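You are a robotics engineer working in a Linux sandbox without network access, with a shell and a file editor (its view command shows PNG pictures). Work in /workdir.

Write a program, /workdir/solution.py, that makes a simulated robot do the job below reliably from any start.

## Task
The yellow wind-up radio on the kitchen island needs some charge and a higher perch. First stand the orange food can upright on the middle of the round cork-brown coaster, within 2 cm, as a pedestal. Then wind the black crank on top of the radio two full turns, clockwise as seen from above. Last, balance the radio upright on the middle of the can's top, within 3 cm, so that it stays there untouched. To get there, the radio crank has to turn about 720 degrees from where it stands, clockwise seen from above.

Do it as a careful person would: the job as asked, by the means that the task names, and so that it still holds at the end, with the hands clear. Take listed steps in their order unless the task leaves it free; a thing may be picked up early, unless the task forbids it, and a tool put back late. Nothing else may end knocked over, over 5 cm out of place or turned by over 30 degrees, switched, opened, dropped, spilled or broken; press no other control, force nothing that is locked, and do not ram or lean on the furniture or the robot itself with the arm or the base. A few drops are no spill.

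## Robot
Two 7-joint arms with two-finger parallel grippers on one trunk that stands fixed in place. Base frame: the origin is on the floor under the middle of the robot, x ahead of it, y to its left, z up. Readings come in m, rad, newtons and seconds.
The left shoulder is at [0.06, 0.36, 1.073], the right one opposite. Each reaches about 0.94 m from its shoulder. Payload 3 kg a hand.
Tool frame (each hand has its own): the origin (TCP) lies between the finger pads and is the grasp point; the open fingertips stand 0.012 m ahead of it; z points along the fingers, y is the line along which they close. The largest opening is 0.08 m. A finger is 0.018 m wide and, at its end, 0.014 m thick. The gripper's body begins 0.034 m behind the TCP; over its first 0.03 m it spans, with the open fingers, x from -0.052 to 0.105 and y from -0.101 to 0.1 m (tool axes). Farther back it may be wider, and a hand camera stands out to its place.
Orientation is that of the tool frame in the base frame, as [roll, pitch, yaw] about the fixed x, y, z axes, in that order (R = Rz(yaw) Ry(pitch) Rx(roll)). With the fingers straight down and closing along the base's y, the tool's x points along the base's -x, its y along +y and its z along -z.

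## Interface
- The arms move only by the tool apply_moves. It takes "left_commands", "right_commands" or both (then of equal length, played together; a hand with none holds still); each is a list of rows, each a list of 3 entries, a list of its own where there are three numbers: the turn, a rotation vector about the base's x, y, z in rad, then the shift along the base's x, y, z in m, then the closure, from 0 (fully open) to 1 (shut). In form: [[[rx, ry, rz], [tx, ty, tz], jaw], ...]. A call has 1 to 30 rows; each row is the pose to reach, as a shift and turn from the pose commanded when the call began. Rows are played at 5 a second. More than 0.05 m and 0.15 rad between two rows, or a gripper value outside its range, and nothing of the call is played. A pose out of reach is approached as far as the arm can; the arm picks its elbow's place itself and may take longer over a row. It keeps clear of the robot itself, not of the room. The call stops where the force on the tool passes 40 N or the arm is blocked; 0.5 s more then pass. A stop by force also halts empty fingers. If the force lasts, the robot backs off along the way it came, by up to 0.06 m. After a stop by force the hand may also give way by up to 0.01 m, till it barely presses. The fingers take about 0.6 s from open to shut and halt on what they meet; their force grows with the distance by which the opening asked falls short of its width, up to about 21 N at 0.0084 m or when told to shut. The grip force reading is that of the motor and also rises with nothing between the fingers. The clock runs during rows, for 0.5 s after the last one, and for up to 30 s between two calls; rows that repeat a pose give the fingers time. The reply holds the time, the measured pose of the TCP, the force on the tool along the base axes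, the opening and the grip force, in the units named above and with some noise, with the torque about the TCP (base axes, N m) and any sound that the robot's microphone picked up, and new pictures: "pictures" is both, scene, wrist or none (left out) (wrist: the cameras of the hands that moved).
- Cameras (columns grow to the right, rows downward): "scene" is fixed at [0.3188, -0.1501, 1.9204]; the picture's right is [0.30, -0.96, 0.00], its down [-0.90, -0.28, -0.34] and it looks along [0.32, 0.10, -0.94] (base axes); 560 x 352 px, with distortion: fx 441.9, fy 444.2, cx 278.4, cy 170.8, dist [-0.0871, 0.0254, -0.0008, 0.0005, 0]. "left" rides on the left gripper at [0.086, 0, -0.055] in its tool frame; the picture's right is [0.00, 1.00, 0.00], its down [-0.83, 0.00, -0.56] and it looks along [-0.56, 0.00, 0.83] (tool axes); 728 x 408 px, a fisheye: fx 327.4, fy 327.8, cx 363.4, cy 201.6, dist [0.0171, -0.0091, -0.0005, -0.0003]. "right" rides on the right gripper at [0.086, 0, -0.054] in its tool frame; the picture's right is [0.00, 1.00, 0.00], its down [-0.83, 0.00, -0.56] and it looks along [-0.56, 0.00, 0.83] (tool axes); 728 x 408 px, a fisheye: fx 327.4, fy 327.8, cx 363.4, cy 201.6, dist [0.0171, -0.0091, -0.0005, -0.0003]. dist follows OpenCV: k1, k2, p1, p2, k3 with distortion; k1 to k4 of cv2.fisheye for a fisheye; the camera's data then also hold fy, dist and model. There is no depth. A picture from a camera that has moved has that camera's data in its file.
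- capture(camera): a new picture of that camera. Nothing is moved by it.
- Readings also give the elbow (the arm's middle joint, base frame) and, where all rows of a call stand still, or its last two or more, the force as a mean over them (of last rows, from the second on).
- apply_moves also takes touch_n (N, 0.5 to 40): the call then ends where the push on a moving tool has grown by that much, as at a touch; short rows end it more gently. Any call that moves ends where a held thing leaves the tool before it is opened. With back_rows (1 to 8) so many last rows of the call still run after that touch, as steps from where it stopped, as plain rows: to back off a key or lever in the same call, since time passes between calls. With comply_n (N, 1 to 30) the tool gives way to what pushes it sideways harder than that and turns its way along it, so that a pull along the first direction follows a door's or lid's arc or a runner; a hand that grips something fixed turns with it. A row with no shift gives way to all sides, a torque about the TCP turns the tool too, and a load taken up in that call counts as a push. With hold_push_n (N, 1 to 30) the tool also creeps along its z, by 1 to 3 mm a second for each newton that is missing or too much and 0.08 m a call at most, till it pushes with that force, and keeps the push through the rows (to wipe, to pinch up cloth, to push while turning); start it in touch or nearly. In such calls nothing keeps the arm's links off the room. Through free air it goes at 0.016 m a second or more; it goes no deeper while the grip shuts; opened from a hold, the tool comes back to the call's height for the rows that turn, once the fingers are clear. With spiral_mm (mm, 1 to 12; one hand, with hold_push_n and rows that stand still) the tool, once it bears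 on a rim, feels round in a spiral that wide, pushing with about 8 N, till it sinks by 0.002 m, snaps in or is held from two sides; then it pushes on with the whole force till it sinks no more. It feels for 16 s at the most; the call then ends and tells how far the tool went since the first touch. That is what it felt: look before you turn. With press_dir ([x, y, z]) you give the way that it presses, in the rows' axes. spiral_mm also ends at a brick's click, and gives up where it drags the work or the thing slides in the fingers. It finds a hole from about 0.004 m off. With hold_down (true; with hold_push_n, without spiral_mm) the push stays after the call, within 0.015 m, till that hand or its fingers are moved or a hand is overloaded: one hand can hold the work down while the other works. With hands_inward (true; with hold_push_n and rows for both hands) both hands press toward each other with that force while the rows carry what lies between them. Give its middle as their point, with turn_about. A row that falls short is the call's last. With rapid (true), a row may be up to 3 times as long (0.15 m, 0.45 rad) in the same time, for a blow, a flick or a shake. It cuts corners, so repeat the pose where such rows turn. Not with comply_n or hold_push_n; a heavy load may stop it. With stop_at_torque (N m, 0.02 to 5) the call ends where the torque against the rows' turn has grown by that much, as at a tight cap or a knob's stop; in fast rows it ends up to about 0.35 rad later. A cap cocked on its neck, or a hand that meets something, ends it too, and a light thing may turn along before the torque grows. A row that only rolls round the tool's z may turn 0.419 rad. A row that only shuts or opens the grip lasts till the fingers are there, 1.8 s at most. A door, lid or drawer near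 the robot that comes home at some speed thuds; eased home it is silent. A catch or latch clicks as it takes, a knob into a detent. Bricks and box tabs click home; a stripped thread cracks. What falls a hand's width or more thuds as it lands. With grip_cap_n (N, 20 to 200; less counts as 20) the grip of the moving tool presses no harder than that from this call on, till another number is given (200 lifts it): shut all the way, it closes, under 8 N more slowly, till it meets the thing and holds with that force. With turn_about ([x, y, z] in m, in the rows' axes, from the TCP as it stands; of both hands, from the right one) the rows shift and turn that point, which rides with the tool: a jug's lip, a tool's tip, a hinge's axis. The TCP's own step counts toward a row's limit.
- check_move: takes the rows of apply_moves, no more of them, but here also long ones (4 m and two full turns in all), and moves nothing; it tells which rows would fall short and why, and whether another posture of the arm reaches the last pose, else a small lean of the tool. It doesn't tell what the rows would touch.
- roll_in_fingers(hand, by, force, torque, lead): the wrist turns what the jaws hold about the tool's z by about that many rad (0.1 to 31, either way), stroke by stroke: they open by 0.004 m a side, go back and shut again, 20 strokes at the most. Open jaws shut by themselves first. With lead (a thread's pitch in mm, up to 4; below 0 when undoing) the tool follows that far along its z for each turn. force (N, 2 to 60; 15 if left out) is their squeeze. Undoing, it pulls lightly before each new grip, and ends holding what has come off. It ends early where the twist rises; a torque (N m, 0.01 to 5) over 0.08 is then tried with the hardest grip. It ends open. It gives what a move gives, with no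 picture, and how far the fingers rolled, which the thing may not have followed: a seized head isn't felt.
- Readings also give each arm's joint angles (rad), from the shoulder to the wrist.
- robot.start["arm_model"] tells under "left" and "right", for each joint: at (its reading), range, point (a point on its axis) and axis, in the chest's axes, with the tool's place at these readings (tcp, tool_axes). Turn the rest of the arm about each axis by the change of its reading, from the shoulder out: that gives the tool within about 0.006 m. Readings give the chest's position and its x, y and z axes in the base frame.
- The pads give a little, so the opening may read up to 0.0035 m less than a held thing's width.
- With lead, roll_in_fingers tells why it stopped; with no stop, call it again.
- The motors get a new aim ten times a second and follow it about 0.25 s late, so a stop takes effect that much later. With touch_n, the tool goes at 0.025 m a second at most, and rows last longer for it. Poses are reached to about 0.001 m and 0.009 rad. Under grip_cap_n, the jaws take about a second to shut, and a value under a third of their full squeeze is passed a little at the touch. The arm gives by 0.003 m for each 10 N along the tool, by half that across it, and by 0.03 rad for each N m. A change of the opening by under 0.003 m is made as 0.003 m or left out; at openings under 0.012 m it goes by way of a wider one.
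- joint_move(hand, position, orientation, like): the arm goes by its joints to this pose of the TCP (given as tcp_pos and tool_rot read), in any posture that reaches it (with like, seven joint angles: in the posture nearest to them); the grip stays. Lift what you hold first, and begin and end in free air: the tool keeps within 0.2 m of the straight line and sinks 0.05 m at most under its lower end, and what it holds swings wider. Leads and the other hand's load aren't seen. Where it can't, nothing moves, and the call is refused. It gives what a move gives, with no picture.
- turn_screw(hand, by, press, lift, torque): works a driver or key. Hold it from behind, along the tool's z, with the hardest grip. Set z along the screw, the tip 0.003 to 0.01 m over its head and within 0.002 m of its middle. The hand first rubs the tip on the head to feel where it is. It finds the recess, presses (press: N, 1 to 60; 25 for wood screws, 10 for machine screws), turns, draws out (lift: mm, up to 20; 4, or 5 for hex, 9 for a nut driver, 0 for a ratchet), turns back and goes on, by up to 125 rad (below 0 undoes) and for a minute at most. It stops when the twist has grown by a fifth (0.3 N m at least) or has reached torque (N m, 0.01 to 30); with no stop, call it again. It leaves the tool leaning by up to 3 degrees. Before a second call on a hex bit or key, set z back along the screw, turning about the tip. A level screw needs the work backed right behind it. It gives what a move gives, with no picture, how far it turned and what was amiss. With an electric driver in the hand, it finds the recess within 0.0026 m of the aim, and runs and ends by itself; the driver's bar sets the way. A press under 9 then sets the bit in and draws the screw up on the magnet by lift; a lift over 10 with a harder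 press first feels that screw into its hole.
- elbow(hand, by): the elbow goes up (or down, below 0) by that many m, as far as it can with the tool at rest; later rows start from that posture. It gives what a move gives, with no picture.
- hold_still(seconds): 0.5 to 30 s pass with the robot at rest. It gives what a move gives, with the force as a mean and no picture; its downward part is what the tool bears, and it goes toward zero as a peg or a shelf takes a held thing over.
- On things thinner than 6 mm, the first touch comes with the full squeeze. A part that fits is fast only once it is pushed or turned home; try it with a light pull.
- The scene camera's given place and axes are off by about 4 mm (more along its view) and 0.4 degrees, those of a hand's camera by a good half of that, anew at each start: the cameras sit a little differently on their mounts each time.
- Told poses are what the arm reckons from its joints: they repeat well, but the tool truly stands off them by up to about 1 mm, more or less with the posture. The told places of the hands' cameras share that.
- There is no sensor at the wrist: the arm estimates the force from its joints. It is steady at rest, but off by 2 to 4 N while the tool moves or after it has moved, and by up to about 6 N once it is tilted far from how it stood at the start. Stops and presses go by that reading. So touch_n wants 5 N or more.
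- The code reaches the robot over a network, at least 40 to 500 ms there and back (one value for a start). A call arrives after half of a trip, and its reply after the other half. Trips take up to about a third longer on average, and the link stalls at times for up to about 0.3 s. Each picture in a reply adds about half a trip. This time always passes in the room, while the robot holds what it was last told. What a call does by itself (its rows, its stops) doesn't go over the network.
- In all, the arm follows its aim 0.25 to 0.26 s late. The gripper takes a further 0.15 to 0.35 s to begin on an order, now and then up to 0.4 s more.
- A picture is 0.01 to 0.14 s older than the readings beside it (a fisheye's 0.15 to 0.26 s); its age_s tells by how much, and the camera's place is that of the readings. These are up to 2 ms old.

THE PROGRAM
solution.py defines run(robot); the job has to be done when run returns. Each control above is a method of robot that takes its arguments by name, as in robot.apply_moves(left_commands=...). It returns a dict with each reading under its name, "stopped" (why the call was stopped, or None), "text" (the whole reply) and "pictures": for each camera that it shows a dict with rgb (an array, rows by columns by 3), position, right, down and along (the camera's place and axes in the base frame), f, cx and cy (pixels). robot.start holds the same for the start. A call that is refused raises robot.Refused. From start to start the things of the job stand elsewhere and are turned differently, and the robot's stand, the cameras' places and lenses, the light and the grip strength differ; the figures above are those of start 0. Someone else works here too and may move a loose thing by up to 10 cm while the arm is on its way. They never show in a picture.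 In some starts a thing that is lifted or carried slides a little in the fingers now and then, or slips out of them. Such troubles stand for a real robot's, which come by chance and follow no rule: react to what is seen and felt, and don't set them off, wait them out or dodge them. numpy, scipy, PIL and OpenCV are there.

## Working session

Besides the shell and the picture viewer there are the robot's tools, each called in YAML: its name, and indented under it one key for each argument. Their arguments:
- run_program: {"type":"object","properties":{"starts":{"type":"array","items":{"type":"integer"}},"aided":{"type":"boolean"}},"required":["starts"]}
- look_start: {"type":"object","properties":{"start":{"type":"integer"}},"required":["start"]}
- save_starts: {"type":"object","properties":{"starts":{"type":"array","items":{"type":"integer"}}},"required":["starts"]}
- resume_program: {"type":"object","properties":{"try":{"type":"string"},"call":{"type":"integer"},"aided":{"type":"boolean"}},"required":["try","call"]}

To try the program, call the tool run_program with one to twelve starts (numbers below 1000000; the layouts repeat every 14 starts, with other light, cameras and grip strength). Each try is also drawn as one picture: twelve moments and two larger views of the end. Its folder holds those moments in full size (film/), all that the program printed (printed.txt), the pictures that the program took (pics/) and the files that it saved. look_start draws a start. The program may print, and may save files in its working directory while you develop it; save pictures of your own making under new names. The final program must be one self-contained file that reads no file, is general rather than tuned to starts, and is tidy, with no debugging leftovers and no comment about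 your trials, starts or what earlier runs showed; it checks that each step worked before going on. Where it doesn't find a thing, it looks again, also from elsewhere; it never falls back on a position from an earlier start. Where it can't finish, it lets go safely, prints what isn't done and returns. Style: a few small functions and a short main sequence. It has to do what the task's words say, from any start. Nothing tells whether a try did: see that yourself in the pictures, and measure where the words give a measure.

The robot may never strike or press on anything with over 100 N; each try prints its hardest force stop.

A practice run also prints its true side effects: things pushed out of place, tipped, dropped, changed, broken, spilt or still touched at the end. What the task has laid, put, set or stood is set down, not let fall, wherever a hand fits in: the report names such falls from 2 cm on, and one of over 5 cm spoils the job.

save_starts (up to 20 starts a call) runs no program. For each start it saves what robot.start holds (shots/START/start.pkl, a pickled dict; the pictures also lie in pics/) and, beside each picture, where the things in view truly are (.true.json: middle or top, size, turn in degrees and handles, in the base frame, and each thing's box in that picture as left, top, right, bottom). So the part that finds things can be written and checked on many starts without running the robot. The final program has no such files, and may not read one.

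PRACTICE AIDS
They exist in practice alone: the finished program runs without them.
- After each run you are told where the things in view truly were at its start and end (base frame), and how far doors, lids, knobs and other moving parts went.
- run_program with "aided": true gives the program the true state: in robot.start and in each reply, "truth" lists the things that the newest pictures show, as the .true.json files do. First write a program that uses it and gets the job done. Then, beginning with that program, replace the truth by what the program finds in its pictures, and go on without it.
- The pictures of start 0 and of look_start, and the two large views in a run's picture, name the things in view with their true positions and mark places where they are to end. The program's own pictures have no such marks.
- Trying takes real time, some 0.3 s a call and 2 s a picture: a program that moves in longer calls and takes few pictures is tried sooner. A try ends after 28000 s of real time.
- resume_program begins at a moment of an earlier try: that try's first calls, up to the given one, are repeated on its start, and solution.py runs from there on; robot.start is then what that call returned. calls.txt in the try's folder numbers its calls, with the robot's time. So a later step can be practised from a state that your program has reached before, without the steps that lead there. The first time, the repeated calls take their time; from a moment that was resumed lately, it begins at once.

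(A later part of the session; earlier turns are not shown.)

run_program:
  starts: [310,311,312,313,314,315,316,317,318,319,320,321]
  aided: true

```text
start 310: the program ran to its end; ended at 246 s after 96 calls; force stops 0; side effects: none; picture: runs/019_start310/film.png
truly, at the start (base frame, m): peaches can middle [0.615, -0.154, 0.965], turned -7.0 degrees; coaster middle [0.608, 0.022, 0.913], turned 152.0 degrees; radio crank middle [0.764, -0.267, 1.021], turned to -0.0 degrees (shut 0.0, open 360.0); crank weather radio middle [0.764, -0.233, 0.958], turned -90.0 degrees; radio switch middle [0.72, -0.227, 0.943], turned to -0.0 degrees (shut 0.0, open 30.0)
truly, at the end (base frame, m): peaches can middle [0.61, 0.022, 0.971], turned 7.0 degrees; coaster middle [0.608, 0.022, 0.913], turned 152.0 degrees; radio crank middle [0.607, -0.009, 1.137], turned to 727.9 degrees (shut 0.0, open 360.0); crank weather radio middle [0.612, 0.024, 1.074], turned -91.0 degrees
truly, parts that move: radio crank turns from 0 (shut) to 360 (open) degrees: -0 at the start, -0.1 to 728 on the way, 727.9 at the end; radio switch turns from 0 (shut) to 30 (open) degrees: -0 at the start, -0 to -0 on the way, -0 at the end; radio band dial turns from 0 (shut) to 120 (open) degrees: 0 at the start, 0 to 0 on the way, 0 at the end; island right drawer slides from 0 (shut) to 390 (open) mm: 0 at the start, 0 to 0 on the way, 0 at the end; island middle top drawer slides from 0 (shut) to 390 (open) mm: 0 at the start, 0 to 0 on the way, 0 at the end; coin bank lid turns from 0 (shut) to 90 (open) degrees: -0 at the start, -0 to -0 on the way, -0 at the end
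Done: the wound radio stands on the can on the coaster

start 311: the program ran to its end; ended at 239 s after 93 calls; force stops 0; side effects: none; picture: runs/019_start311/film.png
truly, at the start (base frame, m): peaches can middle [0.655, -0.134, 0.965], turned 54.0 degrees; coaster middle [0.758, 0.254, 0.913], turned 156.0 degrees; radio crank middle [0.767, -0.255, 1.021], turned to -0.0 degrees (shut 0.0, open 360.0); crank weather radio middle [0.767, -0.221, 0.958], turned -90.0 degrees; radio band dial middle [0.723, -0.263, 0.94], turned to 0.0 degrees (shut 0.0, open 120.0); radio switch middle [0.723, -0.215, 0.943], turned to -0.0 degrees (shut 0.0, open 30.0); white paper bag middle [0.94, 0.24, 0.999]; cereal bowl middle [0.88, 0.05, 0.941], turned 180.0 degrees
truly, at the end (base frame, m): peaches can middle [0.761, 0.254, 0.971], turned 86.0 degrees; coaster middle [0.758, 0.254, 0.913], turned 156.0 degrees; radio crank middle [0.757, 0.221, 1.137], turned to 726.0 degrees (shut 0.0, open 360.0); crank weather radio middle [0.76, 0.254, 1.074], turned -90.0 degrees; radio switch middle [0.717, 0.26, 1.059], turned to -0.0 degrees (shut 0.0, open 30.0); radio band dial middle [0.716, 0.212, 1.056], turned to 0.0 degrees (shut 0.0, open 120.0)
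truly, parts that move: radio crank turns from 0 (shut) to 360 (open) degrees: -0 at the start, -0.1 to 726 on the way, 726 at the end; radio band dial turns from 0 (shut) to 120 (open) degrees: 0 at the start, 0 to 0 on the way, 0 at the end; radio switch turns from 0 (shut) to 30 (open) degrees: -0 at the start, -0 to -0 on the way, -0 at the end; island right drawer slides from 0 (shut) to 390 (open) mm: 0 at the start, 0 to 0 on the way, 0 at the end; kitchen scale tare button slides from 0 (shut) to 2 (open) mm: -0 at the start, -0 to -0 on the way, -0 at the end; island middle top drawer slides from 0 (shut) to 390 (open) mm: 0 at the start, 0 to 0 on the way, 0 at the end
Done: the wound radio stands on the can on the coaster

start 312: the program ran to its end; ended at 213 s after 94 calls; force stops 0; side effects: none; picture: runs/019_start312/film.png
truly, at the start (base frame, m): peaches can middle [0.686, 0.024, 0.965], turned 92.0 degrees; coaster middle [0.753, 0.252, 0.913], turned 73.0 degrees; radio crank middle [0.805, -0.158, 1.021], turned to -0.0 degrees (shut 0.0, open 360.0); crank weather radio middle [0.805, -0.124, 0.958], turned -90.0 degrees; radio band dial middle [0.761, -0.166, 0.94], turned to 0.0 degrees (shut 0.0, open 120.0); radio switch middle [0.761, -0.118, 0.943], turned to -0.0 degrees (shut 0.0, open 30.0)
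truly, at the end (base frame, m): peaches can middle [0.755, 0.251, 0.971], turned 112.0 degrees; coaster middle [0.753, 0.252, 0.913], turned 73.0 degrees; radio crank middle [0.752, 0.22, 1.137], turned to 725.5 degrees (shut 0.0, open 360.0); crank weather radio middle [0.756, 0.253, 1.074], turned -90.0 degrees; radio switch middle [0.712, 0.26, 1.058], turned to -0.0 degrees (shut 0.0, open 30.0); radio band dial middle [0.711, 0.212, 1.056], turned to 0.0 degrees (shut 0.0, open 120.0)
truly, parts that move: radio crank turns from 0 (shut) to 360 (open) degrees: -0 at the start, -0.8 to 725.5 on the way, 725.5 at the end; radio band dial turns from 0 (shut) to 120 (open) degrees: 0 at the start, 0 to 0 on the way, 0 at the end; radio switch turns from 0 (shut) to 30 (open) degrees: -0 at the start, -0 to -0 on the way, -0 at the end; island right drawer slides from 0 (shut) to 390 (open) mm: 0 at the start, 0 to 0 on the way, 0 at the end; island middle top drawer slides from 0 (shut) to 390 (open) mm: 0 at the start, 0 to 0 on the way, 0 at the end; kitchen scale tare button slides from 0 (shut) to 2 (open) mm: -0 at the start, -0 to -0 on the way, -0 at the end
Done: the wound radio stands on the can on the coaster

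start 313: the program ran to its end; ended at 270 s after 120 calls; force stops 0; side effects: none; picture: runs/019_start313/film.png
truly, at the start (base frame, m): peaches can middle [0.697, 0.159, 0.965], turned -89.0 degrees; coaster middle [0.575, 0.196, 0.913], turned 65.0 degrees; radio crank middle [0.887, -0.156, 1.021], turned to -0.0 degrees (shut 0.0, open 360.0); crank weather radio middle [0.887, -0.122, 0.958], turned -90.0 degrees; radio band dial middle [0.843, -0.164, 0.94], turned to 0.0 degrees (shut 0.0, open 120.0); radio switch middle [0.843, -0.116, 0.943], turned to -0.0 degrees (shut 0.0, open 30.0)
truly, at the end (base frame, m): peaches can middle [0.576, 0.196, 0.971], turned -93.0 degrees; coaster middle [0.575, 0.196, 0.913], turned 65.0 degrees; radio crank middle [0.574, 0.163, 1.137], turned to 723.8 degrees (shut 0.0, open 360.0); crank weather radio middle [0.576, 0.197, 1.074], turned -90.0 degrees; radio switch middle [0.532, 0.203, 1.058], turned to -0.0 degrees (shut 0.0, open 30.0); radio band dial middle [0.532, 0.155, 1.056], turned to 0.0 degrees (shut 0.0, open 120.0)
truly, parts that move: radio crank turns from 0 (shut) to 360 (open) degrees: -0 at the start, -0.3 to 724.3 on the way, 723.8 at the end; radio band dial turns from 0 (shut) to 120 (open) degrees: 0 at the start, 0 to 0 on the way, 0 at the end; radio switch turns from 0 (shut) to 30 (open) degrees: -0 at the start, -0 to -0 on the way, -0 at the end; island right drawer slides from 0 (shut) to 390 (open) mm: 0 at the start, 0 to 0 on the way, 0 at the end; island middle top drawer slides from 0 (shut) to 390 (open) mm: 0 at the start, 0 to 0 on the way, 0 at the end; coin bank lid turns from 0 (shut) to 90 (open) degrees: -0 at the start, -0 to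 -0 on the way, -0 at the end
Trying again: the left hand lost its hold
Trying again: the left hand lost its hold
Done: the wound radio stands on the can on the coaster

start 314: the program ran to its end; ended at 335 s after 155 calls; force stops 0; side effects: none; picture: runs/019_start314/film.png
truly, at the start (base frame, m): peaches can middle [0.605, 0.049, 0.965], turned -21.0 degrees; coaster middle [0.579, 0.275, 0.913], turned -1.0 degrees; radio crank middle [0.868, -0.121, 1.021], turned to -0.0 degrees (shut 0.0, open 360.0); crank weather radio middle [0.868, -0.087, 0.958], turned -90.0 degrees
truly, at the end (base frame, m): peaches can middle [0.58, 0.273, 0.971], turned -1.0 degrees; coaster middle [0.579, 0.275, 0.913], turned -1.0 degrees; radio crank middle [0.577, 0.243, 1.137], turned to 723.6 degrees (shut 0.0, open 360.0); crank weather radio middle [0.579, 0.277, 1.074], turned -90.0 degrees; radio switch middle [0.536, 0.283, 1.058], turned to -0.0 degrees (shut 0.0, open 30.0); radio band dial middle [0.535, 0.235, 1.056], turned to 0.0 degrees (shut 0.0, open 120.0)
truly, parts that move: radio crank turns from 0 (shut) to 360 (open) degrees: -0 at the start, -0.2 to 723.6 on the way, 723.6 at the end; radio switch turns from 0 (shut) to 30 (open) degrees: -0 at the start, -0 to -0 on the way, -0 at the end; radio band dial turns from 0 (shut) to 120 (open) degrees: 0 at the start, 0 to 0 on the way, 0 at the end; island right drawer slides from 0 (shut) to 390 (open) mm: 0 at the start, 0 to 0 on the way, 0 at the end; island middle top drawer slides from 0 (shut) to 390 (open) mm: 0 at the start, 0 to 0 on the way, 0 at the end; kitchen scale tare button slides from 0 (shut) to 2 (open) mm: -0 at the start, -0 to -0 on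 the way, -0 at the end
Trying again: the left hand lost its hold
Trying again: the left hand lost its hold
Trying again: the left hand lost its hold
Done: the wound radio stands on the can on the coaster

start 315: the program ran to its end; ended at 217 s after 94 calls; force stops 0; side effects: none; picture: runs/019_start315/film.png
truly, at the start (base frame, m): peaches can middle [0.581, -0.049, 0.965], turned 133.0 degrees; coaster middle [0.616, 0.173, 0.913], turned 142.0 degrees; radio crank middle [0.755, -0.152, 1.021], turned to -0.0 degrees (shut 0.0, open 360.0); crank weather radio middle [0.755, -0.118, 0.958], turned -90.0 degrees; radio band dial middle [0.711, -0.16, 0.94], turned to 0.0 degrees (shut 0.0, open 120.0); radio switch middle [0.711, -0.112, 0.943], turned to -0.0 degrees (shut 0.0, open 30.0)
truly, at the end (base frame, m): peaches can middle [0.618, 0.173, 0.971], turned 153.0 degrees; coaster middle [0.616, 0.173, 0.913], turned 142.0 degrees; radio crank middle [0.615, 0.139, 1.137], turned to 725.9 degrees (shut 0.0, open 360.0); crank weather radio middle [0.618, 0.173, 1.074], turned -90.0 degrees; radio switch middle [0.575, 0.179, 1.059], turned to -0.0 degrees (shut 0.0, open 30.0); radio band dial middle [0.574, 0.131, 1.056], turned to 0.0 degrees (shut 0.0, open 120.0)
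truly, parts that move: radio crank turns from 0 (shut) to 360 (open) degrees: -0 at the start, -0.6 to 725.9 on the way, 725.9 at the end; radio band dial turns from 0 (shut) to 120 (open) degrees: 0 at the start, 0 to 0 on the way, 0 at the end; radio switch turns from 0 (shut) to 30 (open) degrees: -0 at the start, -0 to -0 on the way, -0 at the end; island right drawer slides from 0 (shut) to 390 (open) mm: 0 at the start, 0 to 0 on the way, 0 at the end; island middle top drawer slides from 0 (shut) to 390 (open) mm: 0 at the start, 0 to 0 on the way, 0 at the end; kitchen scale tare button slides from 0 (shut) to 2 (open) mm: -0 at the start, -0 to -0 on the way, -0 at the end
Done: the wound radio stands on the can on the coaster

start 316: the program ran to its end; ended at 295 s after 128 calls; force stops 0; side effects: none; picture: runs/019_start316/film.png
truly, at the start (base frame, m): peaches can middle [0.617, 0.14, 0.965], turned 117.0 degrees; coaster middle [0.708, 0.346, 0.913], turned 16.0 degrees; radio crank middle [0.804, -0.163, 1.021], turned to -0.0 degrees (shut 0.0, open 360.0); crank weather radio middle [0.804, -0.129, 0.958], turned -90.0 degrees; radio band dial middle [0.76, -0.171, 0.94], turned to 0.0 degrees (shut 0.0, open 120.0); radio switch middle [0.76, -0.123, 0.943], turned to -0.0 degrees (shut 0.0, open 30.0)
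truly, at the end (base frame, m): peaches can middle [0.709, 0.344, 0.971], turned 137.0 degrees; coaster middle [0.708, 0.346, 0.913], turned 16.0 degrees; radio crank middle [0.708, 0.312, 1.137], turned to 720.4 degrees (shut 0.0, open 360.0); crank weather radio middle [0.708, 0.346, 1.074], turned -90.0 degrees; radio switch middle [0.664, 0.352, 1.059], turned to -0.0 degrees (shut 0.0, open 30.0); radio band dial middle [0.664, 0.304, 1.056], turned to 0.0 degrees (shut 0.0, open 120.0)
truly, parts that move: radio crank turns from 0 (shut) to 360 (open) degrees: -0 at the start, -0.4 to 725.3 on the way, 720.4 at the end; radio band dial turns from 0 (shut) to 120 (open) degrees: 0 at the start, 0 to 0 on the way, 0 at the end; radio switch turns from 0 (shut) to 30 (open) degrees: -0 at the start, -0 to -0 on the way, -0 at the end; island right drawer slides from 0 (shut) to 390 (open) mm: 0 at the start, 0 to 0 on the way, 0 at the end; island middle top drawer slides from 0 (shut) to 390 (open) mm: 0 at the start, 0 to 0 on the way, 0 at the end; kitchen scale tare button slides from 0 (shut) to 2 (open) mm: -0 at the start, -0 to -0 on the way, -0 at the end
Trying again: the left hand lost its hold
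Done: the wound radio stands on the can on the coaster

start 317: the program ran to its end; ended at 205 s after 88 calls; force stops 0; side effects: none; picture: runs/019_start317/film.png
truly, at the start (base frame, m): peaches can middle [0.706, -0.041, 0.965], turned -1.0 degrees; coaster middle [0.61, 0.099, 0.913], turned -81.0 degrees; radio crank middle [0.881, -0.153, 1.021], turned to -0.0 degrees (shut 0.0, open 360.0); crank weather radio middle [0.881, -0.119, 0.958], turned -90.0 degrees; radio band dial middle [0.837, -0.161, 0.94], turned to 0.0 degrees (shut 0.0, open 120.0)
truly, at the end (base frame, m): peaches can middle [0.612, 0.099, 0.971], turned 13.0 degrees; coaster middle [0.61, 0.099, 0.913], turned -81.0 degrees; radio crank middle [0.61, 0.07, 1.137], turned to 723.7 degrees (shut 0.0, open 360.0); crank weather radio middle [0.612, 0.103, 1.074], turned -90.0 degrees; radio switch middle [0.568, 0.109, 1.059], turned to -0.0 degrees (shut 0.0, open 30.0); radio band dial middle [0.568, 0.061, 1.056], turned to 0.0 degrees (shut 0.0, open 120.0)
truly, parts that move: radio crank turns from 0 (shut) to 360 (open) degrees: -0 at the start, -0.2 to 723.7 on the way, 723.7 at the end; radio band dial turns from 0 (shut) to 120 (open) degrees: 0 at the start, 0 to 0 on the way, 0 at the end; radio switch turns from 0 (shut) to 30 (open) degrees: -0 at the start, -0 to -0 on the way, -0 at the end; island right drawer slides from 0 (shut) to 390 (open) mm: 0 at the start, 0 to 0 on the way, 0 at the end; coin bank lid turns from 0 (shut) to 90 (open) degrees: -0 at the start, -0 to -0 on the way, -0 at the end
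Done: the wound radio stands on the can on the coaster

start 318: the program ran to its end; ended at 242 s after 101 calls; force stops 0; side effects: none; picture: runs/019_start318/film.png
truly, at the start (base frame, m): peaches can middle [0.693, -0.05, 0.965], turned 41.0 degrees; coaster middle [0.656, 0.225, 0.913], turned 94.0 degrees; radio crank middle [0.797, -0.091, 1.021], turned to -0.0 degrees (shut 0.0, open 360.0); crank weather radio middle [0.797, -0.057, 0.958], turned -90.0 degrees
truly, at the end (base frame, m): peaches can middle [0.656, 0.224, 0.971], turned 61.0 degrees; coaster middle [0.656, 0.225, 0.913], turned 94.0 degrees; radio crank middle [0.651, 0.192, 1.137], turned to 729.1 degrees (shut 0.0, open 360.0); crank weather radio middle [0.656, 0.225, 1.074], turned -90.0 degrees; radio switch middle [0.612, 0.231, 1.058], turned to -0.0 degrees (shut 0.0, open 30.0); radio band dial middle [0.612, 0.183, 1.056], turned to 0.0 degrees (shut 0.0, open 120.0)
truly, parts that move: radio crank turns from 0 (shut) to 360 (open) degrees: -0 at the start, -0.8 to 729.1 on the way, 729.1 at the end; radio band dial turns from 0 (shut) to 120 (open) degrees: 0 at the start, 0 to 0 on the way, 0 at the end; island right drawer slides from 0 (shut) to 390 (open) mm: 0 at the start, 0 to 0 on the way, 0 at the end; island middle top drawer slides from 0 (shut) to 390 (open) mm: 0 at the start, 0 to 0 on the way, 0 at the end; kitchen scale tare button slides from 0 (shut) to 2 (open) mm: -0 at the start, -0 to -0 on the way, -0 at the end; radio switch turns from 0 (shut) to 30 (open) degrees: -0 at the start, -0 to -0 on the way, -0 at the end
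Done: the wound radio stands on the can on the coaster

start 319: the program ran to its end; ended at 221 s after 90 calls; force stops 0; side effects: none; picture: runs/019_start319/film.png
truly, at the start (base frame, m): peaches can middle [0.747, -0.044, 0.965], turned -36.0 degrees; coaster middle [0.65, 0.133, 0.913], turned -80.0 degrees; radio crank middle [0.861, -0.183, 1.021], turned to -0.0 degrees (shut 0.0, open 360.0); crank weather radio middle [0.861, -0.149, 0.958], turned -90.0 degrees; radio band dial middle [0.817, -0.191, 0.94], turned to 0.0 degrees (shut 0.0, open 120.0); radio switch middle [0.817, -0.143, 0.943], turned to -0.0 degrees (shut 0.0, open 30.0)
truly, at the end (base frame, m): peaches can middle [0.652, 0.132, 0.971], turned -21.0 degrees; coaster middle [0.65, 0.133, 0.913], turned -80.0 degrees; radio crank middle [0.651, 0.1, 1.137], turned to 723.2 degrees (shut 0.0, open 360.0); crank weather radio middle [0.653, 0.134, 1.074], turned -90.0 degrees; radio switch middle [0.609, 0.14, 1.059], turned to -0.0 degrees (shut 0.0, open 30.0); radio band dial middle [0.609, 0.092, 1.056], turned to 0.0 degrees (shut 0.0, open 120.0)
truly, parts that move: radio crank turns from 0 (shut) to 360 (open) degrees: -0 at the start, -0.6 to 723.2 on the way, 723.2 at the end; radio band dial turns from 0 (shut) to 120 (open) degrees: 0 at the start, 0 to 0 on the way, 0 at the end; radio switch turns from 0 (shut) to 30 (open) degrees: -0 at the start, -0 to -0 on the way, -0 at the end; island right drawer slides from 0 (shut) to 390 (open) mm: 0 at the start, 0 to 0 on the way, 0 at the end; coin bank lid turns from 0 (shut) to 90 (open) degrees: -0 at the start, -0 to -0 on the way, -0 at the end
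Done: the wound radio stands on the can on the coaster

start 320: the program ran to its end; ended at 225 s after 100 calls; force stops 0; side effects: none; picture: runs/019_start320/film.png
truly, at the start (base frame, m): peaches can middle [0.711, 0.095, 0.965], turned 123.0 degrees; coaster middle [0.543, 0.112, 0.913], turned -77.0 degrees; radio crank middle [0.855, -0.221, 1.021], turned to -0.0 degrees (shut 0.0, open 360.0); crank weather radio middle [0.855, -0.187, 0.958], turned -90.0 degrees; radio band dial middle [0.811, -0.229, 0.94], turned to 0.0 degrees (shut 0.0, open 120.0); radio switch middle [0.811, -0.181, 0.943], turned to -0.0 degrees (shut 0.0, open 30.0)
truly, at the end (base frame, m): peaches can middle [0.544, 0.114, 0.971], turned 122.0 degrees; coaster middle [0.543, 0.112, 0.913], turned -77.0 degrees; radio crank middle [0.541, 0.084, 1.137], turned to 726.9 degrees (shut 0.0, open 360.0); crank weather radio middle [0.545, 0.118, 1.074], turned -90.0 degrees; radio switch middle [0.502, 0.124, 1.059], turned to -0.0 degrees (shut 0.0, open 30.0); radio band dial middle [0.501, 0.076, 1.056], turned to 0.0 degrees (shut 0.0, open 120.0)
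truly, parts that move: radio crank turns from 0 (shut) to 360 (open) degrees: -0 at the start, -0.3 to 726.9 on the way, 726.9 at the end; radio band dial turns from 0 (shut) to 120 (open) degrees: 0 at the start, 0 to 0 on the way, 0 at the end; radio switch turns from 0 (shut) to 30 (open) degrees: -0 at the start, -0 to -0 on the way, -0 at the end; island right drawer slides from 0 (shut) to 390 (open) mm: 0 at the start, 0 to 0 on the way, 0 at the end; island middle top drawer slides from 0 (shut) to 390 (open) mm: 0 at the start, 0 to 0 on the way, 0 at the end; coin bank lid turns from 0 (shut) to 90 (open) degrees: -0 at the start, -0 to -0 on the way, -0 at the end
Trying again: the fingers did not get around the can
Done: the wound radio stands on the can on the coaster

start 321: the program ran to its end; ended at 232 s after 98 calls; force stops 0; side effects: none; picture: runs/019_start321/film.png
truly, at the start (base frame, m): peaches can middle [0.618, -0.063, 0.965], turned 18.0 degrees; coaster middle [0.546, 0.105, 0.913], turned -82.0 degrees; radio crank middle [0.886, -0.205, 1.021], turned to -0.0 degrees (shut 0.0, open 360.0); crank weather radio middle [0.886, -0.171, 0.958], turned -90.0 degrees
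truly, at the end (base frame, m): peaches can middle [0.546, 0.105, 0.971], turned 35.0 degrees; coaster middle [0.546, 0.105, 0.913], turned -82.0 degrees; radio crank middle [0.544, 0.073, 1.137], turned to 725.8 degrees (shut 0.0, open 360.0); crank weather radio middle [0.547, 0.106, 1.074], turned -90.0 degrees; radio switch middle [0.503, 0.113, 1.059], turned to -0.0 degrees (shut 0.0, open 30.0); radio band dial middle [0.502, 0.065, 1.056], turned to 0.0 degrees (shut 0.0, open 120.0)
truly, parts that move: radio crank turns from 0 (shut) to 360 (open) degrees: -0 at the start, -0.6 to 725.8 on the way, 725.8 at the end; radio switch turns from 0 (shut) to 30 (open) degrees: -0 at the start, -0 to -0 on the way, -0 at the end; radio band dial turns from 0 (shut) to 120 (open) degrees: 0 at the start, 0 to 0 on the way, 0 at the end; island right drawer slides from 0 (shut) to 390 (open) mm: 0 at the start, 0 to 0 on the way, 0 at the end; island middle top drawer slides from 0 (shut) to 390 (open) mm: 0 at the start, 0 to 0 on the way, 0 at the end; coin bank lid turns from 0 (shut) to 90 (open) degrees: -0 at the start, -0 to -0 on the way, -0 at the end
Trying again: the fingers did not get around the can
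Done: the wound radio stands on the can on the coaster
```

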